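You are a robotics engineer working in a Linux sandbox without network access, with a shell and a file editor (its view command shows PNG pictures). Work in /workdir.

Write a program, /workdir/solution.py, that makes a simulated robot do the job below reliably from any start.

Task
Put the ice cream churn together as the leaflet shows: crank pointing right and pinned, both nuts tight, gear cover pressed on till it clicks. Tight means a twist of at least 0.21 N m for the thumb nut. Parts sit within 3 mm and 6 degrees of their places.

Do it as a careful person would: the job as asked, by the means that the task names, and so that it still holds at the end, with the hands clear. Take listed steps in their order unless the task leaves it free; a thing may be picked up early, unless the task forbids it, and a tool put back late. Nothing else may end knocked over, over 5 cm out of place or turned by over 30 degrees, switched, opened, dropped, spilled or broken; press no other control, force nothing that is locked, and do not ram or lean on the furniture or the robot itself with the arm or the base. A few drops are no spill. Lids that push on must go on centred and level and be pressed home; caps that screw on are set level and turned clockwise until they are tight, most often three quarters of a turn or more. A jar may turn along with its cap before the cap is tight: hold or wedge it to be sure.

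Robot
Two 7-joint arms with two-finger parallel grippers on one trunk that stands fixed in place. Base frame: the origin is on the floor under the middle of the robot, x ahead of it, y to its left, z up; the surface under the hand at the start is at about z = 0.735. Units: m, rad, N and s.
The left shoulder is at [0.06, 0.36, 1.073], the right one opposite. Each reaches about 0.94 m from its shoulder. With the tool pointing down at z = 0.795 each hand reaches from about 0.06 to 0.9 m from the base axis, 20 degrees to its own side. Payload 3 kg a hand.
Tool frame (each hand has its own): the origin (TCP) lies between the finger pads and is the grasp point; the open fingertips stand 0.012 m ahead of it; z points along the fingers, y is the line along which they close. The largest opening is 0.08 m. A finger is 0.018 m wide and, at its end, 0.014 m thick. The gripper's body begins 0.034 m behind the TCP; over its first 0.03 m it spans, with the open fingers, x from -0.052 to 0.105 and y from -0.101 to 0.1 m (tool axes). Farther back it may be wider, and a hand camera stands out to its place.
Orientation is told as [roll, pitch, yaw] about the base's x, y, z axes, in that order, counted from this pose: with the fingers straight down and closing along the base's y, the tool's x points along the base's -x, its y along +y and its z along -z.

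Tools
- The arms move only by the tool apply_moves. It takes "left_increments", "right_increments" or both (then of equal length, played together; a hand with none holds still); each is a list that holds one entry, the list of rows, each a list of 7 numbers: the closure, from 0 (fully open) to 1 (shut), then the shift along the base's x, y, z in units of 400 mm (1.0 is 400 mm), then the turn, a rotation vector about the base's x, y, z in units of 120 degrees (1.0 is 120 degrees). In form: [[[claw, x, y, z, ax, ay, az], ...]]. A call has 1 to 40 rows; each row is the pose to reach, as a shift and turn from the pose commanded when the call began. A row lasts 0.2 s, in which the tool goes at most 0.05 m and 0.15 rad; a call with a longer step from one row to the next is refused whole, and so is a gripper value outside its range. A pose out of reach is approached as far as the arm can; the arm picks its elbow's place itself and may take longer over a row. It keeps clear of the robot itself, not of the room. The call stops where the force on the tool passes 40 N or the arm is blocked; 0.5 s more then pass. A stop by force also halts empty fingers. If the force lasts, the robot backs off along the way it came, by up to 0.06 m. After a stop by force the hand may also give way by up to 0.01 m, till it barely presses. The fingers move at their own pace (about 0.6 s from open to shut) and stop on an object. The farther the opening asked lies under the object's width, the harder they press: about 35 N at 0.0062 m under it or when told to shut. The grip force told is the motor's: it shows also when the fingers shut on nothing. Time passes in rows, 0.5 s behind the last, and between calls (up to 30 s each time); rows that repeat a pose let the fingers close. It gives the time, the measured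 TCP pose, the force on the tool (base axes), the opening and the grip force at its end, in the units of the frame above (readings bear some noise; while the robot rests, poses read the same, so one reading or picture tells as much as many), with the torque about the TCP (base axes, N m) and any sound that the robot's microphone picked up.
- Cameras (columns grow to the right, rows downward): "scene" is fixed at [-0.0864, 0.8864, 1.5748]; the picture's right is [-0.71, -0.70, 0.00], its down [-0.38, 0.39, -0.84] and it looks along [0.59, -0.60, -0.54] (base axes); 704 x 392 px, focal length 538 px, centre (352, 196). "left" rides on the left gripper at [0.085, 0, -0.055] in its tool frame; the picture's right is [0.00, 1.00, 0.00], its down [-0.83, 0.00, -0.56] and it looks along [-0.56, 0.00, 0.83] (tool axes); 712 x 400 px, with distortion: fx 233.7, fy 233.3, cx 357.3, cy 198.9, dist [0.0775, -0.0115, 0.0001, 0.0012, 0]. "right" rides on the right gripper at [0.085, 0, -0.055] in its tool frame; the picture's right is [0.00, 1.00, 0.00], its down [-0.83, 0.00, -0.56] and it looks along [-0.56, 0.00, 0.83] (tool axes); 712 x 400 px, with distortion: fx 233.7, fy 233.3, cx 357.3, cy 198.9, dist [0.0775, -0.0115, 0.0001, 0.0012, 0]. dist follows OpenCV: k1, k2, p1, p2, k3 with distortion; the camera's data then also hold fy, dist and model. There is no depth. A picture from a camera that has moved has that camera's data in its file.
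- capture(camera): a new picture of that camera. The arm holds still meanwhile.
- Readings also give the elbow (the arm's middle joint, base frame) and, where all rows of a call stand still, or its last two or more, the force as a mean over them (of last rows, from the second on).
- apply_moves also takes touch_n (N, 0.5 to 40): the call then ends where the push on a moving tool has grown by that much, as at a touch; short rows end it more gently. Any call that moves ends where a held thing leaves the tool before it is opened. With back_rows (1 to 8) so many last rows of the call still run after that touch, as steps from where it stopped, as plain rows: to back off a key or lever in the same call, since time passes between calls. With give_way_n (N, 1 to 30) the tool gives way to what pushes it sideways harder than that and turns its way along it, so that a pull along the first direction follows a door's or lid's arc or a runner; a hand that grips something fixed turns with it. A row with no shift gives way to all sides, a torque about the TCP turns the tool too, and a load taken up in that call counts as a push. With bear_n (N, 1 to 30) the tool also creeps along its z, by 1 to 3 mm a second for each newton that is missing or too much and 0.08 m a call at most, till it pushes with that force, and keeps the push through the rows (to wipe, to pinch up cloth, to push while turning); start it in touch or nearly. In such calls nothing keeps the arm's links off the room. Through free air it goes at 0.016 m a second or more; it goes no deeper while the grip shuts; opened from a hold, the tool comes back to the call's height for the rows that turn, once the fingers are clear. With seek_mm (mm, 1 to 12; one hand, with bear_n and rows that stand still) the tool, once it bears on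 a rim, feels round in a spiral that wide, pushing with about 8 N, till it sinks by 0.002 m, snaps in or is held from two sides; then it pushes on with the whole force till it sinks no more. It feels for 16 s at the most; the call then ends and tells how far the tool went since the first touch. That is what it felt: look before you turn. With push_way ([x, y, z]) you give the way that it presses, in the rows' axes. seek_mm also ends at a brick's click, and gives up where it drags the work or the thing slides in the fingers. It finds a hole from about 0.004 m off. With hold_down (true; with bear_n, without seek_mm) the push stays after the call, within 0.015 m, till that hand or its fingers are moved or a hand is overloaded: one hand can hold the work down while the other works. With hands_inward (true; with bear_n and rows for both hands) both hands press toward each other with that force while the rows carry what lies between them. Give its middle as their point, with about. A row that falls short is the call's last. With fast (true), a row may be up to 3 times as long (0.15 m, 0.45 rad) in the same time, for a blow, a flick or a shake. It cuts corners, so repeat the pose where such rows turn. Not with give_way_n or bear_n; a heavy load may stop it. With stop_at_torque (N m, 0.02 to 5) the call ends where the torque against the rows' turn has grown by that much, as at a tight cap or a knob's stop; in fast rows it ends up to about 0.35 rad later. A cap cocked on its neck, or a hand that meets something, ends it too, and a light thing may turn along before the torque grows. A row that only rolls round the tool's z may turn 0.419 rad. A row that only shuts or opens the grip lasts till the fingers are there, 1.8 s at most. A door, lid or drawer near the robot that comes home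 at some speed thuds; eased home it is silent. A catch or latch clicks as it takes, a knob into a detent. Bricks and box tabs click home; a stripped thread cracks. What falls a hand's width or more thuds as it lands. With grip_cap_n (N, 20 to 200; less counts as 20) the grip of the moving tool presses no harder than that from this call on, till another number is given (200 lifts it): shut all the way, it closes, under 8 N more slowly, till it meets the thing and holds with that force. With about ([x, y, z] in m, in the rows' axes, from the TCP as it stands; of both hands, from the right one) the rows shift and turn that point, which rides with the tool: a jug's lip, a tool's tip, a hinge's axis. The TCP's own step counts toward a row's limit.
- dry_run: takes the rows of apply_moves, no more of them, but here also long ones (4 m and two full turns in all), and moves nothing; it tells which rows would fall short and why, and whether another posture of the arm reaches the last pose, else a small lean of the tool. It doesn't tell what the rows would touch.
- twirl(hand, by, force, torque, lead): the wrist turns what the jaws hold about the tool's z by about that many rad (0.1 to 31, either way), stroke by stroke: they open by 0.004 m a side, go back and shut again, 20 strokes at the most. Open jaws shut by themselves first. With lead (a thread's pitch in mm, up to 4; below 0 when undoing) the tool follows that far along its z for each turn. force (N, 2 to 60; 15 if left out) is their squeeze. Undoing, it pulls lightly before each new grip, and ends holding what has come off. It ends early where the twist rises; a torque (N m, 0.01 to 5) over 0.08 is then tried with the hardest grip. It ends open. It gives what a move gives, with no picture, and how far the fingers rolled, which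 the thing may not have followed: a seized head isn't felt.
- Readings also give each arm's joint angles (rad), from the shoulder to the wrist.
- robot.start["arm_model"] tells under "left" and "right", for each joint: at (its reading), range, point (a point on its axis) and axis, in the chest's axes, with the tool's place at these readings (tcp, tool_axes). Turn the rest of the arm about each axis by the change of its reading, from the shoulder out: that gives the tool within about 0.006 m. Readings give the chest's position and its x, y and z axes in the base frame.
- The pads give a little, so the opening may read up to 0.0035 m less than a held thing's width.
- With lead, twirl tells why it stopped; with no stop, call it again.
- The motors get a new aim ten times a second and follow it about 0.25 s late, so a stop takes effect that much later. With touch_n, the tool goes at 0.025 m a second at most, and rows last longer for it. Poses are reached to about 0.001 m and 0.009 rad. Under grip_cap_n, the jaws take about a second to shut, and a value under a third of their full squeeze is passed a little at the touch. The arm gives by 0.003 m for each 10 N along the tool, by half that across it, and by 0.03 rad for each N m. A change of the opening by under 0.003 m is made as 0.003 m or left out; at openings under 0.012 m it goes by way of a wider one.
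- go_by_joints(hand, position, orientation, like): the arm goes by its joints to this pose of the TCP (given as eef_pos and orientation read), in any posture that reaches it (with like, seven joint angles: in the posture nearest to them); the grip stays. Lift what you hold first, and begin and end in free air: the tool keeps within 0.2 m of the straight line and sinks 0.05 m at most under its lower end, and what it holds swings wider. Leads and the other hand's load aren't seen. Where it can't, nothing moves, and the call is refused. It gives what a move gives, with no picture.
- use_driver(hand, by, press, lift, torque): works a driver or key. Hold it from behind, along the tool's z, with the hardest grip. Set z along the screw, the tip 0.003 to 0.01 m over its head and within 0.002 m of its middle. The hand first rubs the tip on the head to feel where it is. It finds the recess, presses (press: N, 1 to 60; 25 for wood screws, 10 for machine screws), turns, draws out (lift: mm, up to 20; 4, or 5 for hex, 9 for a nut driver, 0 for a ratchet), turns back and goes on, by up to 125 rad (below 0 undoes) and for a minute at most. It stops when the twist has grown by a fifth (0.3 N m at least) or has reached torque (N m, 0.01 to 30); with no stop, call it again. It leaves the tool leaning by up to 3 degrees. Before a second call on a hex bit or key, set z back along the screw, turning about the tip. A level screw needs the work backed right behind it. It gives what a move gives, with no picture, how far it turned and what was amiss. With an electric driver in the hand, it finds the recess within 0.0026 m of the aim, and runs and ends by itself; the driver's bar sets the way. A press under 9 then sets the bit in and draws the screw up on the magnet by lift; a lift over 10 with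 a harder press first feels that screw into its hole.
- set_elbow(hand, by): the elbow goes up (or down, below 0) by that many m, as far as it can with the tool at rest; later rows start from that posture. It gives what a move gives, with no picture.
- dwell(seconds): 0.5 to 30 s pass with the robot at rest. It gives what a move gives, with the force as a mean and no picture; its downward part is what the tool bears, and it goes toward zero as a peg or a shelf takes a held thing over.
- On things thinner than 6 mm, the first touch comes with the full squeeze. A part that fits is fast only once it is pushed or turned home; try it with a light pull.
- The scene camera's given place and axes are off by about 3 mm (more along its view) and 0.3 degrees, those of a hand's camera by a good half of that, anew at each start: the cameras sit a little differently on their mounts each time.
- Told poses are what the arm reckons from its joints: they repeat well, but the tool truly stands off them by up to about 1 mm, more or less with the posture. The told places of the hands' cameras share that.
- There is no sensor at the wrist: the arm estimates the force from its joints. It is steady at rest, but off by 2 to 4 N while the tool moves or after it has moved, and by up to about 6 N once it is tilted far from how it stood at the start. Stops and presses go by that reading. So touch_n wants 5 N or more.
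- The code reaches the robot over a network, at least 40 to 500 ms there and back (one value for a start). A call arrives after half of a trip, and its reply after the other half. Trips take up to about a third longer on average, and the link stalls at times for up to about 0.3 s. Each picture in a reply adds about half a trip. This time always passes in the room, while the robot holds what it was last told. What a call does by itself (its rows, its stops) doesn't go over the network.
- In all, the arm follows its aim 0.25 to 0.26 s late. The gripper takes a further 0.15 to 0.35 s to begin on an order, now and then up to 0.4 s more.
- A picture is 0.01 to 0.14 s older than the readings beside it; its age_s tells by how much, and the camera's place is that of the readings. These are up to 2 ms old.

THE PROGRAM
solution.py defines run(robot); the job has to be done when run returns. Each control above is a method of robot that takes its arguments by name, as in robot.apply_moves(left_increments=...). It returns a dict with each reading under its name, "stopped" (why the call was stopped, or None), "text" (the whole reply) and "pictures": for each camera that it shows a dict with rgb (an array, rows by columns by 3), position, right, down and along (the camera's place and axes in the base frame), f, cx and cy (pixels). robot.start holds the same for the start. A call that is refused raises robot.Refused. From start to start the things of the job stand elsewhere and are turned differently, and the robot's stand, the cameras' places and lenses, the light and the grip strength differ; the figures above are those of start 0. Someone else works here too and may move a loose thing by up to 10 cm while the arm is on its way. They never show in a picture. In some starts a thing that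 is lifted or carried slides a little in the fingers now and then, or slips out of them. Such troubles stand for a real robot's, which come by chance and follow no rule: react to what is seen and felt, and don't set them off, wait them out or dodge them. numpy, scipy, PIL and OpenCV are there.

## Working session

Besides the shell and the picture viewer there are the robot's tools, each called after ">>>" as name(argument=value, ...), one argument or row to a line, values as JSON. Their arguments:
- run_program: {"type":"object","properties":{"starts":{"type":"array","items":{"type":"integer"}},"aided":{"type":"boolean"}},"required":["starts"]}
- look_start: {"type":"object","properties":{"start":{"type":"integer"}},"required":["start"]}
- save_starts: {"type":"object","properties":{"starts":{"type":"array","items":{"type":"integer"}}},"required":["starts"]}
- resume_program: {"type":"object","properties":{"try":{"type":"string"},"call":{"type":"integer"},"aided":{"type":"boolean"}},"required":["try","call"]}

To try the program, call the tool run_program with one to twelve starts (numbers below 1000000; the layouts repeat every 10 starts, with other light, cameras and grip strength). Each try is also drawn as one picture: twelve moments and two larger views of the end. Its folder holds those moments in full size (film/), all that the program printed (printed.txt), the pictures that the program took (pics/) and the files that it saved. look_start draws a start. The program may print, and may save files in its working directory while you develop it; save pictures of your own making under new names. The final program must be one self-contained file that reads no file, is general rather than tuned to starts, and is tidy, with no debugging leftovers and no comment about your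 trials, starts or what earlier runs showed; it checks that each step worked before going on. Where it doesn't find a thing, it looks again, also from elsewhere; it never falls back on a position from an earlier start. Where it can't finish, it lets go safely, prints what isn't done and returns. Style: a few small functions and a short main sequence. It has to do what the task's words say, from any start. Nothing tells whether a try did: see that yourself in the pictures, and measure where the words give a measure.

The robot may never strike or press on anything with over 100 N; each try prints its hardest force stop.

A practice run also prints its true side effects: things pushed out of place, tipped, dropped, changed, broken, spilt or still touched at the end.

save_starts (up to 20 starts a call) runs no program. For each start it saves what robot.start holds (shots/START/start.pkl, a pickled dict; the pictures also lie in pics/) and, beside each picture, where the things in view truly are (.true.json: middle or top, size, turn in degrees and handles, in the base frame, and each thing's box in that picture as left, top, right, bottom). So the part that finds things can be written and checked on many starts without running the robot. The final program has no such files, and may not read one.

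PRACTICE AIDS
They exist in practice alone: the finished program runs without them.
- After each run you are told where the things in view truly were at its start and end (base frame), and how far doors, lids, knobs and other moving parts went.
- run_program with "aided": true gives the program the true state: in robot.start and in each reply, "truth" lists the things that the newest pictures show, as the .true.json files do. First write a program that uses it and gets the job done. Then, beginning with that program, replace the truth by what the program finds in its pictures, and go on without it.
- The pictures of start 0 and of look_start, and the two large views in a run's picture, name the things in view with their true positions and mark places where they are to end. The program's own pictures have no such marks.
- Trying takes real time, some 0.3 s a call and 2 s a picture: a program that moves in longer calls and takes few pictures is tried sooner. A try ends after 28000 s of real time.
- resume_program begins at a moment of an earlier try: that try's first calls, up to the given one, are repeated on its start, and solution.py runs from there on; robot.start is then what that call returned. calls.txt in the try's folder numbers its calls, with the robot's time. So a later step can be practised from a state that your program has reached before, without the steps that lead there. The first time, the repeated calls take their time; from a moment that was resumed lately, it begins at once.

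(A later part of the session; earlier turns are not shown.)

>>> run_program(
  starts=[80,81,82,83,84,85,86,87,88,89],
  aided=true,
)

```text
start 80: the program crashed; ended at 2045 s after 811 calls; force stops 0; side effects: churn cover is still touched; picture: runs/053_start80/film.png
truly, at the start (base frame, m): churn tub middle [0.758, 0.097, 0.809], turned -91.0 degrees; cream can middle [0.848, 0.311, 0.784], turned -89.0 degrees; churn dasher middle [0.842, 0.416, 0.799], turned -92.0 degrees; can lid middle [0.733, 0.288, 0.746], turned -98.0 degrees; freezer pack middle [0.764, 0.411, 0.79], turned -91.0 degrees; freezer pack middle [0.691, 0.479, 0.79], turned -79.0 degrees; gear frame middle [0.888, -0.18, 0.745], turned -83.0 degrees; drive gear middle [0.749, -0.131, 0.748], turned -114.0 degrees; churn crank middle [0.679, -0.13, 0.747], turned -90.0 degrees; crank pin middle [0.625, -0.065, 0.753], turned -90.0 degrees; thumb nut middle [0.584, 0.264, 0.744], turned -58.0 degrees; thumb nut middle [0.608, 0.167, 0.744], turned -79.0 degrees; gear cover middle [0.714, -0.258, 0.747], turned -123.0 degrees
truly, at the end (base frame, m): churn tub middle [0.723, 0.087, 0.809], turned -87.0 degrees; cream can middle [0.723, 0.086, 0.798], turned -87.0 degrees; can lid middle [0.723, 0.086, 0.851], turned -52.0 degrees; freezer pack middle [0.673, 0.085, 0.804], turned 94.0 degrees; freezer pack middle [0.773, 0.091, 0.804], turned -87.0 degrees; gear frame middle [0.692, 0.085, 0.873], turned -87.0 degrees; drive gear middle [0.724, 0.085, 0.884], turned -87.0 degrees; churn crank middle [0.679, -0.13, 0.747], turned -90.0 degrees; crank pin middle [0.625, -0.065, 0.753], turned -90.0 degrees; thumb nut middle [0.728, -0.01, 0.88], turned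 -93.0 degrees; thumb nut middle [0.717, 0.184, 0.88], turned -83.0 degrees; gear cover middle [0.721, 0.085, 0.915], turned 130.0 degrees; leaflet middle [1.075, 0.206, 0.868], turned -74.0 degrees
can: stopped in row 2 (left hand): the held thing left the tool; the commanded pose is now the measured one
gear: stopped in row 5 (right hand): the held thing left the tool; the commanded pose is now the measured one
cover: staged 10
cover: the cover does not go in
cover: stopped in row 1 (left hand): the held thing left the tool; the commanded pose is now the measured one
cover: the cover does not go in
cover: the cover is nowhere to be seen
cover: the cover does not go in
dev stop: the cover does not go in

start 81: the program crashed; ended at 2011 s after 779 calls; force stops 0; side effects: none; picture: runs/053_start81/film.png
truly, at the start (base frame, m): churn tub middle [0.803, 0.095, 0.809], turned -94.0 degrees; cream can middle [0.873, 0.312, 0.784], turned -98.0 degrees; churn dasher middle [0.848, 0.432, 0.799], turned -117.0 degrees; can lid middle [0.719, 0.303, 0.746], turned -73.0 degrees; freezer pack middle [0.723, 0.439, 0.79], turned -95.0 degrees; freezer pack middle [0.605, 0.427, 0.79], turned -92.0 degrees; gear frame middle [0.873, -0.204, 0.745], turned -87.0 degrees; drive gear middle [0.719, -0.26, 0.748], turned -81.0 degrees; churn crank middle [0.719, -0.149, 0.747], turned -70.0 degrees; crank pin middle [0.625, -0.065, 0.753], turned -90.0 degrees; thumb nut middle [0.62, 0.324, 0.744], turned -102.0 degrees; thumb nut middle [0.588, 0.141, 0.744], turned -73.0 degrees; gear cover middle [0.652, -0.286, 0.747], turned -57.0 degrees
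truly, at the end (base frame, m): churn tub middle [0.726, 0.078, 0.809], turned -93.0 degrees; cream can middle [0.725, 0.077, 0.798], turned -128.0 degrees; can lid middle [0.726, 0.077, 0.851], turned -39.0 degrees; freezer pack middle [0.676, 0.081, 0.804], turned 86.0 degrees; freezer pack middle [0.776, 0.076, 0.804], turned -93.0 degrees; gear frame middle [0.695, 0.079, 0.873], turned -94.0 degrees; drive gear middle [0.726, 0.077, 0.884], turned -94.0 degrees; churn crank middle [0.719, -0.149, 0.747], turned -70.0 degrees; crank pin middle [0.625, -0.065, 0.753], turned -90.0 degrees; thumb nut middle [0.72, -0.019, 0.88], turned -157.0 degrees; thumb nut middle [0.732, 0.175, 0.88], turned -95.0 degrees; gear cover middle [0.717, 0.143, 0.891], turned 7.0 degrees; leaflet middle [1.096, 0.155, 0.868], turned -101.0 degrees
can: stopped in row 5 (left hand): the held thing left the tool; the commanded pose is now the measured one
can: stopped in row 4 (left hand): the held thing left the tool; the commanded pose is now the measured one
gear: the gear does not lie as planned
cover: staged 10
cover: the cover is nowhere to be seen
cover: the cover does not go in
cover: the cover does not go in
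cover: the cover does not lie as planned
cover: the cover is nowhere to be seen
cover: the cover is nowhere to be seen
dev stop: the cover is nowhere to be seen

start 82: the program crashed; ended at 2401 s after 921 calls; force stops 0; side effects: churn cover is still touched; picture: runs/053_start82/film.png
truly, at the start (base frame, m): churn tub middle [0.826, 0.109, 0.809], turned -95.0 degrees; cream can middle [0.848, 0.301, 0.784], turned -90.0 degrees; churn dasher middle [0.842, 0.451, 0.799], turned -92.0 degrees; can lid middle [0.745, 0.285, 0.746], turned -90.0 degrees; freezer pack middle [0.762, 0.405, 0.79], turned -92.0 degrees; freezer pack middle [0.68, 0.405, 0.79], turned -91.0 degrees; gear frame middle [0.872, -0.189, 0.745], turned -72.0 degrees; drive gear middle [0.716, -0.272, 0.748], turned -94.0 degrees; churn crank middle [0.677, -0.15, 0.747], turned -107.0 degrees; crank pin middle [0.625, -0.065, 0.753], turned -90.0 degrees; thumb nut middle [0.589, 0.329, 0.744], turned -111.0 degrees; thumb nut middle [0.642, 0.127, 0.744], turned -63.0 degrees; gear cover middle [0.641, -0.278, 0.747], turned -60.0 degrees
truly, at the end (base frame, m): churn tub middle [0.725, 0.084, 0.809], turned -90.0 degrees; cream can middle [0.725, 0.085, 0.798], turned -136.0 degrees; can lid middle [0.725, 0.085, 0.851], turned -24.0 degrees; freezer pack middle [0.675, 0.084, 0.804], turned 90.0 degrees; freezer pack middle [0.774, 0.084, 0.804], turned -90.0 degrees; gear frame middle [0.694, 0.084, 0.873], turned -90.0 degrees; drive gear middle [0.725, 0.085, 0.884], turned -91.0 degrees; churn crank middle [0.677, -0.15, 0.747], turned -107.0 degrees; crank pin middle [0.625, -0.065, 0.753], turned -90.0 degrees; thumb nut middle [0.725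, -0.013, 0.88], turned -149.0 degrees; thumb nut middle [0.724, 0.181, 0.88], turned -73.0 degrees; gear cover middle [0.721, 0.083, 0.915], turned -57.0 degrees; leaflet middle [1.065, 0.227, 0.868], turned -82.0 degrees
lid: stopped in row 3 (left hand): the held thing left the tool; the commanded pose is now the measured one
frame: staged 6
nut: staged 7
gear: the gear does not lie as planned
gear: staged 9
cover: staged 10
cover: the cover does not go in
cover: the cover does not go in
cover: the cover does not go in
dev stop: the cover does not go in

start 83: the program crashed; ended at 630 s after 299 calls; force stops 0; side effects: none; picture: runs/053_start83/film.png
truly, at the start (base frame, m): churn tub middle [0.811, 0.107, 0.809], turned -87.0 degrees; cream can middle [0.849, 0.307, 0.784], turned -103.0 degrees; churn dasher middle [0.838, 0.414, 0.799], turned -94.0 degrees; can lid middle [0.733, 0.304, 0.746], turned -111.0 degrees; freezer pack middle [0.752, 0.45, 0.79], turned -101.0 degrees; freezer pack middle [0.608, 0.426, 0.79], turned -87.0 degrees; gear frame middle [0.894, -0.142, 0.745], turned -85.0 degrees; drive gear middle [0.707, -0.264, 0.748], turned -77.0 degrees; churn crank middle [0.723, -0.138, 0.747], turned -108.0 degrees; crank pin middle [0.625, -0.065, 0.753], turned -90.0 degrees; thumb nut middle [0.574, 0.191, 0.744], turned -96.0 degrees; thumb nut middle [0.68, 0.179, 0.744], turned -118.0 degrees; gear cover middle [0.6, -0.22, 0.747], turned -59.0 degrees
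truly, at the end (base frame, m): churn tub middle [0.72, 0.02, 0.809], turned -91.0 degrees; cream can middle [0.72, 0.021, 0.798], turned 10.0 degrees; churn dasher middle [0.718, 0.022, 0.817], turned -91.0 degrees; can lid middle [0.729, 0.02, 0.872], turned -89.0 degrees; freezer pack middle [0.752, 0.45, 0.79], turned -101.0 degrees; freezer pack middle [0.608, 0.426, 0.79], turned -87.0 degrees; gear frame middle [0.894, -0.142, 0.745], turned -85.0 degrees; drive gear middle [0.707, -0.264, 0.748], turned -77.0 degrees; churn crank middle [0.723, -0.138, 0.747], turned -108.0 degrees; crank pin middle [0.625, -0.065, 0.753], turned -90.0 degrees; thumb nut middle [0.574, 0.191, 0.744], turned -96.0 degrees; thumb nut middle [0.651, 0.225, 0.744], turned -102.0 degrees; gear cover middle [0.6, -0.22, 0.747], turned -59.0 degrees; leaflet middle [1.101, 0.041, 0.868], turned -90.0 degrees
can: something has been moved
lid: staged 3
lid: the lid is nowhere to be seen
lid: the lid is nowhere to be seen
lid: the lid is nowhere to be seen
dev stop: the lid is nowhere to be seen

start 84: the program crashed; ended at 459 s after 229 calls; force stops 0; side effects: churn frame is still touched; picture: runs/053_start84/film.png
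truly, at the start (base frame, m): churn tub middle [0.759, 0.11, 0.809], turned -93.0 degrees; cream can middle [0.874, 0.291, 0.784], turned -111.0 degrees; churn dasher middle [0.864, 0.406, 0.799], turned -97.0 degrees; can lid middle [0.723, 0.325, 0.746], turned -97.0 degrees; freezer pack middle [0.745, 0.451, 0.79], turned -94.0 degrees; freezer pack middle [0.641, 0.463, 0.79], turned -65.0 degrees; gear frame middle [0.86, -0.161, 0.745], turned -103.0 degrees; drive gear middle [0.706, -0.281, 0.748], turned -108.0 degrees; churn crank middle [0.621, -0.136, 0.747], turned -88.0 degrees; crank pin middle [0.625, -0.065, 0.753], turned -90.0 degrees; thumb nut middle [0.603, 0.309, 0.744], turned -89.0 degrees; thumb nut middle [0.602, 0.237, 0.744], turned -81.0 degrees; gear cover middle [0.62, -0.256, 0.747], turned -70.0 degrees
truly, at the end (base frame, m): churn tub middle [0.723, 0.082, 0.809], turned -90.0 degrees; cream can middle [0.723, 0.083, 0.798], turned -125.0 degrees; churn dasher middle [0.722, 0.083, 0.817], turned -90.0 degrees; can lid middle [0.723, 0.082, 0.851], turned 164.0 degrees; freezer pack middle [0.673, 0.083, 0.804], turned 91.0 degrees; freezer pack middle [0.773, 0.083, 0.804], turned -90.0 degrees; gear frame middle [0.68, 0.086, 0.883], turned -95.0 degrees; drive gear middle [0.706, -0.281, 0.748], turned -108.0 degrees; churn crank middle [0.621, -0.136, 0.747], turned -88.0 degrees; crank pin middle [0.625, -0.065, 0.753], turned -90.0 degrees; thumb nut middle [0.603, 0.309, 0.744], turned -89.0 degrees; thumb nut middle [0.602, 0.237, 0.744], turned -81.0 degrees; gear cover middle [0.62, -0.256, 0.747], turned -70.0 degrees; leaflet middle [1.093, 0.127, 0.868], turned -88.0 degrees
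frame: staged 6
frame: the hand has met something
frame: the hand has met something
frame: the hand has met something
dev stop: the hand has met something

start 85: the program crashed; ended at 1927 s after 847 calls; force stops 0; side effects: none; picture: runs/053_start85/film.png
truly, at the start (base frame, m): churn tub middle [0.776, 0.085, 0.809], turned -92.0 degrees; cream can middle [0.859, 0.271, 0.784], turned -111.0 degrees; churn dasher middle [0.967, 0.362, 0.799], turned -79.0 degrees; can lid middle [0.73, 0.304, 0.746], turned -69.0 degrees; freezer pack middle [0.768, 0.451, 0.79], turned -91.0 degrees; freezer pack middle [0.685, 0.481, 0.79], turned -75.0 degrees; gear frame middle [0.839, -0.173, 0.745], turned -86.0 degrees; drive gear middle [0.716, -0.247, 0.748], turned -98.0 degrees; churn crank middle [0.633, -0.142, 0.747], turned -75.0 degrees; crank pin middle [0.625, -0.065, 0.753], turned -90.0 degrees; thumb nut middle [0.63, 0.305, 0.744], turned -71.0 degrees; thumb nut middle [0.633, 0.139, 0.744], turned -112.0 degrees; gear cover middle [0.611, -0.279, 0.747], turned -124.0 degrees
truly, at the end (base frame, m): churn tub middle [0.723, 0.087, 0.809], turned -86.0 degrees; cream can middle [0.723, 0.086, 0.798], turned -145.0 degrees; can lid middle [0.723, 0.087, 0.851], turned -140.0 degrees; freezer pack middle [0.673, 0.084, 0.804], turned 94.0 degrees; freezer pack middle [0.773, 0.089, 0.804], turned -87.0 degrees; gear frame middle [0.692, 0.084, 0.873], turned -87.0 degrees; churn crank middle [0.623, 0.045, 0.873], turned -87.0 degrees; thumb nut middle [0.717, 0.183, 0.88], turned -102.0 degrees; thumb nut middle [0.729, -0.01, 0.88], turned -112.0 degrees; gear cover middle [0.723, 0.086, 0.892], turned -96.0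 degrees
gear: staged 9
cover: staged 10
crank: staged 11
pin: staged 12
pin: the pin is nowhere to be seen
pin: the pin does not lie as planned
pin: the pin does not lie as planned
pin: the pin is nowhere to be seen
pin: the pin does not lie as planned
dev stop: the pin does not lie as planned

start 86: the program ran to its end; ended at 1335 s after 541 calls; force stops 0; side effects: none; picture: runs/053_start86/film.png
truly, at the start (base frame, m): churn tub middle [0.794, 0.099, 0.809], turned -77.0 degrees; cream can middle [0.848, 0.31, 0.784], turned -78.0 degrees; churn dasher middle [0.852, 0.445, 0.799], turned -87.0 degrees; can lid middle [0.741, 0.308, 0.746], turned -86.0 degrees; freezer pack middle [0.732, 0.433, 0.79], turned -92.0 degrees; freezer pack middle [0.626, 0.418, 0.79], turned -97.0 degrees; gear frame middle [0.864, -0.181, 0.745], turned -88.0 degrees; drive gear middle [0.737, -0.299, 0.748], turned -65.0 degrees; churn crank middle [0.716, -0.099, 0.747], turned -93.0 degrees; crank pin middle [0.625, -0.065, 0.753], turned -90.0 degrees; thumb nut middle [0.578, 0.266, 0.744], turned -108.0 degrees; thumb nut middle [0.602, 0.158, 0.744], turned -118.0 degrees; gear cover middle [0.613, -0.209, 0.747], turned -77.0 degrees
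truly, at the end (base frame, m): churn tub middle [0.711, 0.137, 0.809], turned -89.0 degrees; cream can middle [0.712, 0.138, 0.798], turned -123.0 degrees; churn dasher middle [0.711, 0.138, 0.817], turned -90.0 degrees; can lid middle [0.712, 0.139, 0.877], turned -83.0 degrees; freezer pack middle [0.732, 0.433, 0.79], turned -92.0 degrees; freezer pack middle [0.626, 0.418, 0.79], turned -97.0 degrees; gear frame middle [0.864, -0.181, 0.745], turned -88.0 degrees; drive gear middle [0.737, -0.299, 0.748], turned -65.0 degrees; churn crank middle [0.716, -0.099, 0.747], turned -93.0 degrees; crank pin middle [0.625, -0.065, 0.753], turned -90.0 degrees; thumb nut middle [0.578, 0.266, 0.744], turned -108.0 degrees; thumb nut middle [0.602, 0.158, 0.744], turned -118.0 degrees; gear cover middle [0.613, -0.209, 0.747], turned -77.0 degrees
lid: staged 3
Not done: lid, pack, pack, frame, nut, nut, gear, cover, crank, pin

start 87: the program ran to its end; ended at 1372 s after 501 calls; force stops 0; side effects: none; picture: runs/053_start87/film.png
truly, at the start (base frame, m): churn tub middle [0.791, 0.083, 0.809], turned -93.0 degrees; cream can middle [0.879, 0.286, 0.784], turned -102.0 degrees; churn dasher middle [0.865, 0.417, 0.799], turned -107.0 degrees; can lid middle [0.74, 0.284, 0.746], turned -113.0 degrees; freezer pack middle [0.742, 0.455, 0.79], turned -108.0 degrees; freezer pack middle [0.638, 0.457, 0.79], turned -103.0 degrees; gear frame middle [0.866, -0.203, 0.745], turned -87.0 degrees; drive gear middle [0.704, -0.244, 0.748], turned -90.0 degrees; churn crank middle [0.688, -0.158, 0.747], turned -86.0 degrees; crank pin middle [0.625, -0.065, 0.753], turned -90.0 degrees; thumb nut middle [0.649, 0.335, 0.744], turned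 -91.0 degrees; thumb nut middle [0.66, 0.155, 0.744], turned -56.0 degrees; gear cover middle [0.608, -0.281, 0.747], turned -97.0 degrees
truly, at the end (base frame, m): churn tub middle [0.719, 0.085, 0.809], turned -86.0 degrees; cream can middle [0.719, 0.085, 0.798], turned -144.0 degrees; can lid middle [0.719, 0.085, 0.851], turned -24.0 degrees; freezer pack middle [0.67, 0.082, 0.804], turned 94.0 degrees; freezer pack middle [0.77, 0.089, 0.804], turned -86.0 degrees; gear frame middle [0.687, 0.083, 0.873], turned -87.0 degrees; churn crank middle [0.619, 0.044, 0.873], turned -87.0 degrees; crank pin middle [0.622, 0.079, 0.88], turned -97.0 degrees; thumb nut middle [0.725, -0.012, 0.88], turned -127.0 degrees; thumb nut middle [0.713, 0.181, 0.88], turned -40.0 degrees; gear cover middle [0.719, 0.085, 0.892], turned -72.0 degrees
crank: staged 11

start 88: the program crashed; ended at 1293 s after 458 calls; force stops 0; side effects: churn crank on the floor; picture: runs/053_start88/film.png
truly, at the start (base frame, m): churn tub middle [0.78, 0.097, 0.809], turned -82.0 degrees; cream can middle [0.845, 0.28, 0.784], turned -92.0 degrees; churn dasher middle [0.856, 0.41, 0.799], turned -104.0 degrees; can lid middle [0.745, 0.285, 0.746], turned -90.0 degrees; freezer pack middle [0.772, 0.439, 0.79], turned -93.0 degrees; freezer pack middle [0.644, 0.401, 0.79], turned -106.0 degrees; gear frame middle [0.861, -0.168, 0.745], turned -91.0 degrees; drive gear middle [0.74, -0.267, 0.748], turned -69.0 degrees; churn crank middle [0.686, -0.129, 0.747], turned -89.0 degrees; crank pin middle [0.625, -0.065, 0.753], turned -90.0 degrees; thumb nut middle [0.666, 0.297, 0.744], turned -86.0 degrees; thumb nut middle [0.621, 0.13, 0.744],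 turned -105.0 degrees; gear cover middle [0.594, -0.194, 0.747], turned -62.0 degrees
truly, at the end (base frame, m): churn tub middle [0.726, 0.078, 0.809], turned -93.0 degrees; cream can middle [0.726, 0.079, 0.798], turned -132.0 degrees; can lid middle [0.726, 0.078, 0.851], turned -154.0 degrees; freezer pack middle [0.676, 0.08, 0.804], turned 87.0 degrees; freezer pack middle [0.775, 0.076, 0.804], turned -93.0 degrees; gear frame middle [0.695, 0.08, 0.873], turned -93.0 degrees; crank pin middle [0.625, -0.065, 0.753], turned -90.0 degrees; thumb nut middle [0.722, -0.019, 0.88], turned -121.0 degrees; thumb nut middle [0.731, 0.175, 0.88], turned -97.0 degrees; gear cover middle [0.727, 0.078, 0.892], turned -32.0 degrees; leaflet middle [1.023, 0.231, 0.868], turned -87.0 degrees
gear: the gear does not lie as planned
crank: staged 11
crank: the crank is nowhere to be seen
crank: the crank is nowhere to be seen
crank: the crank is nowhere to be seen
dev stop: the crank is nowhere to be seen

start 89: the program crashed; ended at 2027 s after 851 calls; force stops 0; side effects: none; picture: runs/053_start89/film.png
truly, at the start (base frame, m): churn tub middle [0.798, 0.107, 0.809], turned -97.0 degrees; cream can middle [0.855, 0.289, 0.784], turned -94.0 degrees; churn dasher middle [0.88, 0.419, 0.799], turned -85.0 degrees; can lid middle [0.756, 0.33, 0.746], turned -89.0 degrees; freezer pack middle [0.753, 0.457, 0.79], turned -75.0 degrees; freezer pack middle [0.649, 0.415, 0.79], turned -98.0 degrees; gear frame middle [0.884, -0.192, 0.745], turned -89.0 degrees; drive gear middle [0.748, -0.294, 0.748], turned -125.0 degrees; churn crank middle [0.748, -0.08, 0.747], turned -91.0 degrees; crank pin middle [0.625, -0.065, 0.753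], turned -90.0 degrees; thumb nut middle [0.679, 0.305, 0.744], turned -92.0 degrees; thumb nut middle [0.655, 0.152, 0.744], turned -70.0 degrees; gear cover middle [0.641, -0.28, 0.747], turned -127.0 degrees
truly, at the end (base frame, m): churn tub middle [0.724, 0.085, 0.809], turned -89.0 degrees; cream can middle [0.723, 0.084, 0.798], turned -132.0 degrees; can lid middle [0.724, 0.084, 0.851], turned 169.0 degrees; freezer pack middle [0.674, 0.085, 0.804], turned 91.0 degrees; freezer pack middle [0.774, 0.085, 0.804], turned -89.0 degrees; gear frame middle [0.693, 0.084, 0.873], turned -89.0 degrees; churn crank middle [0.623, 0.048, 0.873], turned -89.0 degrees; crank pin middle [0.655, 0.118, 0.855], turned 81.0 degrees; thumb nut middle [0.725, -0.012, 0.88], turned -148.0 degrees; thumb nut middle [0.723, 0.182, 0.88], turned 28.0 degrees; gear cover middle [0.724, 0.085, 0.892], turned -105.0 degrees
lid: staged 3
pack: staged 4
nut: staged 7
nut: staged 8
gear: staged 9
crank: staged 11
pin: staged 12
pin: the pin is nowhere to be seen
pin: the pin is nowhere to be seen
pin: the pin is nowhere to be seen
dev stop: the pin is nowhere to be seen
```

```bash
cd /workdir && ls && ls runs | tail -15 && wc -l src/*.py && cat dev/mk.sh
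```

```text
dev
pics
runs
shots
solution.py
src
start0
states
052_start105
052_start106
052_start107
052_start108
052_start109
053_start80
053_start81
053_start82
053_start83
053_start84
053_start85
053_start86
053_start87
053_start88
053_start89
  196 src/a_geom.py
  279 src/b_see.py
  175 src/c_parts.py
  163 src/d_arm.py
  228 src/e_plan.py
  162 src/f_bench.py
  410 src/g_job.py
 1613 total
#!/bin/bash
cd /workdir; cat src/*.py dev/aid.py - > solution.py
```

```bash
cd /workdir && cat src/g_job.py
```

```text
# ---------------------------------------------------------------- the job

WORK_SPOT = pose(722, 80, TABLE)  # where both arms reach all over the tub
LOOKOUTS = [[pose(600, 400, 1000), pose(790, 280, 1000), pose(600, -60, 1000), pose(790, -200, 1000)],
            [pose(700, 520, 1000, -40), pose(780, 100, 1020, 40), pose(560, 200, 1000), pose(700, -380, 1000, 40),
             pose(780, -10, 1020, -40), pose(560, -220, 1000)]]
MISSES = [(0, 0, 0), (0, 0, 0), (1.3, 0, 1), (-1.3, 0, -1), (0, 1.3, 0), (0, -1.3, 0), *product((2, -2), (2, -2), [0])]
THREAD, NUT_TRAVEL, NUT_TORQUE = 1.25, 7.5, 0.35


class Job:
    def __init__(self, robot):
        self.arms, self.bench = [Arm(robot, 'left'), Arm(robot, 'right')], Bench()
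        self.taken_at = None

    # -------- moving and looking

    def travel(self, arm, goal):
        """Sends the other arm home, then goes over the goal; an empty arm whose elbow has swung out goes by its home."""
        for one in sorted(self.arms, key=lambda one: one is arm):
            twisted = one.opening > 0 and np.abs(one.joints[[0, 2]]).max() > 1.2
            if twisted or one is not arm and apart(one.aim, one.home)[0] > 5:
                self.cruise(one, one.home)
            if twisted:
                one.untwist()
        self.cruise(arm, goal)

    def cruise(self, arm, goal):
        """Rises, with its load, clear of all that stands, and goes over the goal."""
        parts = [p for p in self.bench.parts if p.local is not None]
        held = [p for p in parts if p.base is arm]
        points = np.vstack([hand_points(80, 0, 0, 4)] + [moved(p.local, p.shape.cloud) for p in held])
        depths = [-(points @ H[2, :3]).min() for H in [arm.aim, *arm.path(goal)]]
        depths += [p.droop for p in held if p.pose[2, 2] < 0.9]
        tops = [moved(p.pose, p.shape.cloud)[:, 2].max() for p in parts if p not in held]
        height = max(tops + [TABLE + 150]) + 14 + max(depths)
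        if arm.aim[2, 3] < height:
            arm.rise(height - arm.aim[2, 3], 25)
        arm.go(pose(z=max(0, height - goal[2, 3])) @ goal, 35)

    def easiest(self, hands):
        """The arm, and the one of these poses, that go together best."""
        return min(product(self.arms, hands), key=lambda pair: pair[0].strain(pair[1]))

    def look(self, arm):
        """A picture that shows nothing to have moved."""
        view = arm.look()
        if self.bench.check(view):
            raise Setback('something has been moved')
        return view

    def close_views(self, point, height):
        """Pictures of a point from three sides, with the hand at that height or as near to it as there is room."""
        arm, relief, views = self.arms[int(point[1] < 50)], Relief(self.bench.obstacles()), []
        arm.opening = 80
        for turn in (-70, 0, 70):
            H = arm.drawn_in(pose(*point[:2], height, arm.bearing(pose(*point)) + turn - 20 * arm.sign) @ pose(-25))
            while relief.risk(pose(z=-15) @ H, 80, 0):
                H = pose(z=15) @ H
            self.travel(arm, H)
            arm.go(H, 15)
            views.append(arm.look())
        return views

    def seek(self, part):
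        """Looks closely for a part near the place where it is thought to be."""
        part.lose()
        views = self.close_views(part.middle, TABLE + part.shape.high[2] + 55)
        self.bench.find(part, views, part.middle)
        if not part.lost:
            self.bench.measure_lean(part, views)

    def survey(self):
        """Looks over the table, and again from elsewhere, till no part is lost."""
        bench, views = self.bench, []
        for lookouts in LOOKOUTS:
            for H in lookouts if bench.missing() else ():
                arm = self.arms[int(H[1, 3] < 50)]
                arm.opening = 80
                self.travel(arm, H)
                views.append(arm.look())
                bench.check(views[-1])
            missing = bench.missing()
            for part in missing + [bench.leaflet] * bench.leaflet.lost:
                bench.find(part, views)
            for part in missing:
                if part.tumbled and not part.lost and part is not bench.tub:
                    self.seek(part)

    # -------- taking and putting

    def approach(self, arm, part, grip):
        """Brings the open fingers round the part, measuring it on the way."""
        planned, H, turn = part.pose, part.pose @ grip, 2 * bool(part.figure.period)
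        self.travel(arm, arm.drawn_in(pose(*H[:2, 3], TABLE + 200, yaw_of(H))))
        views = [self.look(arm)]
        self.bench.measure(part, views, (2, 2, 0, 0, 0, turn))
        self.cruise(arm, above(part.pose @ grip, 40))
        arm.go(above(part.pose @ grip, 40), 15)
        views.append(self.look(arm))
        if self.bench.measure(part, views, (1, 1, 0, 0, 0, turn)) < 0.35:
            part.lose()
        if part.shape is GEAR and part.figure.period < 360:
            self.bench.measure_turn(part, views[-1:], (0, 22.5, -22.5, 45), 7)  # its square bore, by whole teeth
        if part.lost or np.any(np.array(apart(planned, part.pose)) > (6, 10)):
            raise Setback(f'the {part.name} does not lie as planned')
        arm.go(above(part.pose @ grip, 22), 9)
        arm.lower(part.pose @ grip)

    def take(self, part, plan):
        arm = plan.arm
        arm.opening = min(80, plan.width + PICK_GAP)
        part.balked += (part.pose @ plan.grip,)
        self.approach(arm, part, plan.grip)
        arm.set_jaws(0)
        if abs(arm.width - plan.width) > 3:
            part.lose()
            raise Setback(f'the {part.name} is not in the grip')
        self.taken_at, part.balked = arm.aim, ()
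        part.hand_to(arm)
        part.local[1, 3] -= (part.local @ plan.grip)[1, 3]  # the closing fingers have centred it
        arm.rise(25, 6)

    def hover(self, part, place):
        """Brings the held part to a pose; gives a picture from there, which tells how it now lies in the hand."""
        arm = part.base
        arm.go(place @ inv(part.local), 15)
        view = arm.look()
        self.must_hold(part)
        if self.bench.measure_held(part, view) < 0.27:
            raise Setback(f'the {part.name} has swung in the fingers')
        return view

    @staticmethod
    def must_hold(part):
        if part.base.width < 3:
            raise Setback(f'the {part.name} has slipped')

    @staticmethod
    def let_go(part, base):
        arm = part.base
        arm.move(arm.pose, 4)
        part.hand_to(base)
        arm.set_jaws(arm.width + PUT_GAP)
        arm.go(above(arm.aim, 30), 8)

    def put_down(self, part, H):
        """Lowers the hand toward a pose till the part that it holds stands on the table, and looks how it lies then."""
        arm = part.base
        self.travel(arm, H)
        self.must_hold(part)
        arm.go(pose(z=max(20, TABLE + part.droop + 12 - H[2, 3])) @ H, 15)
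        for _ in range(3):
            if arm.pose[2, 3] > H[2, 3] + 4:
                arm.move(pose(z=-6) @ H, 2.5, touch_n=6)
        self.let_go(part, None)
        self.seek(part)

    # -------- making room

    def drag(self, part, arm, start, shift):
        """Presses on a part and slides it along the table."""
        part.lose()
        arm.opening = 3
        self.travel(arm, start)
        arm.go(pose(z=25) @ start, 15)
        arm.move(pose(z=-8) @ start, 3, touch_n=6)
        arm.bear(-UP, 12)
        arm.move(pose(*shift) @ arm.pose, 5, bear_n=12, push_way=[0, 0, -1])
        arm.aim = arm.pose
        arm.rise(30, 8)
        part.pose = pose(*shift) @ part.pose
        self.seek(part)

    def pull(self, goals, costs):
        """Slides the tub to that one of the goals that costs least, together with the way to get it there."""
        tub, obstacles = self.bench.tub, self.bench.obstacles()
        ways = [(cost + more, goal, *way) for goal, cost in zip(goals, costs)
                for more, *way in tugs(self.arms, obstacles, tub, goal)]
        if not ways:
            tub.lose()
            raise Setback('the tub is out of reach')
        _, goal, arm, grip, width = min(ways, key=itemgetter(0))
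        arm.opening = width + PICK_GAP
        self.approach(arm, tub, grip)
        tub.lose()
        arm.set_jaws(0)
        arm.go(goal @ grip, 6)
        arm.set_jaws(width + PICK_GAP)
        arm.rise(70, 12)

    def pull_off(self, part):
        """Slides the churn away from a part, and as little as may be into other things."""
        churn = self.bench.whole(self.bench.tub)
        goals = np.array([churn[0].pose @ pose(*70 * pose(yaw=a)[:3, 0]) for a in range(0, 360, 30)])
        own, rest = (gaps(bodies, goals[:, :2, 3]) for bodies in ([part.body], self.bench.obstacles(part, *churn)))
        astray = np.linalg.norm(goals[:, :3, 3] - WORK_SPOT[:3, 3], axis=1)
        self.pull(goals, (2 * (116 - rest).clip(0) + 2 * (astray - 80).clip(0) - own) / 5)

    def dislodge(self, part, neighbours=()):
        """Frees a part that can't be taken up: drags it or one of its neighbours, or slides the churn away."""
        bench = self.bench
        ways = [(cost, one, way) for one in (part, *neighbours) for cost, *way in drags(self.arms, bench.obstacles(one), one)]
        if gaps([p.body for p in bench.whole(bench.tub)], outline([part.body])).min() < 110:
            ways.append((NO_GRIP, bench.tub, None))
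        if not ways:
            part.lose()
            raise Setback(f'no way to get at the {part.name}')
        _, one, way = min(ways, key=lambda way: way[0] + 6 * way[1].slides)
        one.slides += 1
        return self.drag(one, *way) if way else self.pull_off(part)

    def set_aside(self, part, *taken):
        """Moves a part to a free spot that is clear of the (shape, pose) pairs too; tells whether there was a way."""
        obstacles = self.bench.obstacles(part)
        plan = Planner(self.arms, part, obstacles).aside(free_spots([*obstacles, *taken], part))
        if plan:
            self.take(part, plan)
            self.put_down(part, plan.end @ plan.grip)
        return bool(plan)

    def next_move(self, part, *without):
        planner = Planner(self.arms, part, self.bench.obstacles(part, *without))
        return planner.direct() or planner.roundabout(free_spots(self.bench.obstacles(part), part))

    def make_room(self, part):
        """Moves what keeps the hands from a part's seat or from the part."""
        if Planner(self.arms, part, self.bench.obstacles(part)).seats[1].min() == np.inf and not self.fetch():
            return
        near, stuck = sorted(set(self.bench.movable()) - {part}, key=lambda p: np.linalg.norm(p.middle - part.middle)), []
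        for neighbour in near[:3]:
            plan = self.next_move(part, neighbour)
            if plan and self.set_aside(neighbour, (HAND, part.pose @ plan.grip), (HAND, plan.end @ plan.grip)):
                return
            stuck += [neighbour] * bool(plan)
        self.dislodge(part, stuck)

    # -------- the steps

    def fetch(self):
        """Slides the tub to where it is worked on, after clearing its way; tells whether it is there."""
        tub = self.bench.tub
        if apart(tub.pose, WORK_SPOT)[0] < 12:
            return True
        way = np.linspace(tub.pose[:3, 3], WORK_SPOT[:3, 3], 5)
        for part in self.bench.movable():
            if gaps([part.body], way[1:, :2]).min() < 116:
                if not self.set_aside(part, *[(TUB, pose(*p, yaw_of(tub.pose))) for p in way]):
                    self.dislodge(part)
                return False
        self.pull([WORK_SPOT], [0])

    def mount(self, part):
        """Makes one move that brings a part nearer to its seat; tells whether it sits there."""
        if part.lost:
            return self.search_seat(part)
        self.bench.prefer_upright(part)
        plan = self.next_move(part)
        if not plan:
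            return self.make_room(part)
        turn = inv(part.target()) @ plan.end
        if part.shape is FRAME and plan.final:
            self.centre_shaft(part)
        self.take(part, plan)
        return self.insert(part, turn) if plan.final else self.put_down(part, plan.end @ plan.grip)

    def centre_shaft(self, frame):
        """Pinches the dasher's shaft square and into the tub's middle, so that the frame won't rest on its shoulder."""
        tub, dasher = self.bench.tub, self.bench.dasher
        for yaw in (0, 90):
            arm, H = self.easiest(tub.pose @ np.array([pose(z=144, yaw=a) for a in (yaw, yaw + 180)]))
            arm.opening, grip = 22, inv(tub.pose) @ H
            self.travel(arm, H)
            arm.go(pose(z=35) @ H, 15)
            self.bench.measure_churn(arm.look(), frame)
            arm.lower(tub.pose @ pose(yaw=wrap(yaw_of(dasher.pose) - yaw_of(tub.pose), 90)) @ grip)
            arm.set_jaws(0)
            arm.go(tub.pose @ grip, 4)
            arm.set_jaws(22)
            arm.rise(30, 8)
            dasher.pose = tub.pose @ pose(z=dasher.pose[2, 3] - TABLE)

    def insert(self, part, turn):
        """Brings the held part gently to its seat; where it catches, it looks and aims anew."""
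        arm, depth = part.base, np.linalg.norm(part.entry)
        self.travel(arm, part.target(depth) @ turn @ inv(part.local))
        for x, y, yaw in MISSES:
            self.bench.measure_churn(self.hover(part, pose(z=22) @ part.target(depth) @ turn), part)
            miss = pose(0, x, y) if part.entry[0] else pose(x, y, 0, 180 * yaw / part.shape.size)
            grip, arm.heard = miss @ turn @ inv(part.local), False
            arm.go(part.target(depth + 3) @ grip, 4)
            arm.move(part.target(-4) @ grip, 1 + depth / 70, touch_n=6)
            if self.push_home(part) and self.release(part):
                return True
            arm.go(part.target(depth + 3) @ grip, 3)
        self.bench.tub.lose()
        raise Setback(f'the {part.name} does not go in')

    def push_home(self, part):
        """Pushes lightly and gives way sideways while the part gets on; tells whether it is home."""
        arm, way, short = part.base, (part.target() - part.target(1))[:3, 3], np.inf
        while part.short() < short - 1 and short > 1:
            short = part.short()
            self.must_hold(part)
            arm.bear(way, 8, give_way_n=1.5)
        if part.shape is not COVER or part.short() > part.catch:
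            return part.short() < part.catch and apart(part.pose, part.target())[0] < part.catch + 5
        for force in (20, 30, 30):
            if not arm.heard:
                arm.bear(way, force)
        return arm.heard

    def release(self, part):
        """Lets go of a part on its seat and looks at it; takes the frame again if that has come to rest cocked."""
        arm, H = part.base, part.base.pose
        self.let_go(part, part.parent)
        view = arm.look()
        if part.shape is not FRAME or self.bench.sits_level(part, view):
            if not self.bench.is_seated(part, [view]):
                raise Setback(f'the {part.name} is not on its seat')
            return True
        arm.lower(H)
        arm.set_jaws(0)
        part.hand_to(arm)
        return False

    def search_seat(self, part):
        """Looks on the churn for a part that isn't on the table; tells whether it has dropped into its seat."""
        views = self.close_views(part.target()[:3, 3], TABLE + 220)
        if part.shape is not COVER and self.bench.is_seated(part, views):  # the cover wouldn't have clicked
            return True
        self.bench.find_perched(part, views)
        if part.lost:
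            raise Setback(f'the {part.name} is nowhere to be seen')

    def tighten(self, nut):
        """Runs the nut down its stud, and then on with the hardest squeeze till the twist rises or the pads slip."""
        arm, H = self.easiest(pose(*nut.pose[:3, 3] + 17 * UP) @ nut.turns())
        arm.opening, lowest, hard_calls = 43, nut.seat[2, 3] - NUT_TRAVEL, 0
        self.travel(arm, H)
        for _ in range(9):
            arm.go(pose(z=30) @ H, 8)
            view = arm.look()
            self.bench.measure_churn(view, nut)
            if self.bench.measure(nut, [view], (0.2, 0.2, 3, 0, 0, 0)) < 0.3:
                nut.lose()
                break
            down = nut.local[2, 3] < lowest + 1.5
            arm.lower(pose(*nut.pose[:3, 3] + 17 * UP, yaw_of(H)))
            stop = arm.twirl(by=31, lead=THREAD, torque=NUT_TORQUE, force=60 if down else 15)
            run = THREAD * abs(arm.reply['fingers rolled']) / 2 / np.pi
            nut.local = pose(*nut.seat[:2, 3], max(lowest, nut.local[2, 3] - run))
            arm.rise(30, 8)
            hard_calls += down
            if down and 'twist' in stop or hard_calls > 1:
                return True
        raise Setback('the nut does not go down')

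    def advance(self, part):
        """Does the next thing that a part needs; tells whether it is done."""
        if part is self.bench.tub:
            return self.fetch()
        return (part.mounted or self.mount(part)) and (part.shape is not NUT or self.tighten(part))

    # -------- setbacks

    def recover(self):
        """Empties the hands: what is still held goes back to where it was taken, what has slipped is lost."""
        for part in self.bench.parts:
            if part.base in self.arms:
                with suppress(Setback):
                    part.base.set_jaws(0)
                    self.must_hold(part)
                    self.put_down(part, self.taken_at)
            if part.base in self.arms:
                part.lose()
        for arm in self.arms:
            if arm.opening == 0:
                arm.set_jaws(arm.width + 10)

    def achieve(self, part):
        """Works on a part till it is done; tells whether it is."""
        for _ in range(20):
            try:
                self.survey()
                if self.bench.tub.lost:
                    raise Setback('the tub is nowhere to be seen')
                if self.advance(part):
                    return True
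            except Setback as setback:
                print(f'{part.name}: {setback}')
                self.recover()
        return False

    def park(self):
        for arm in self.arms:
            with suppress(Setback):
                self.cruise(arm, arm.home)


def run(robot):
    job = Job(robot)
    parts = job.bench.parts
    for i, part in enumerate(parts):
        if not job.achieve(part):
            print('Not done:', ', '.join(p.name for p in parts[i:]))
            break
    job.park()
```

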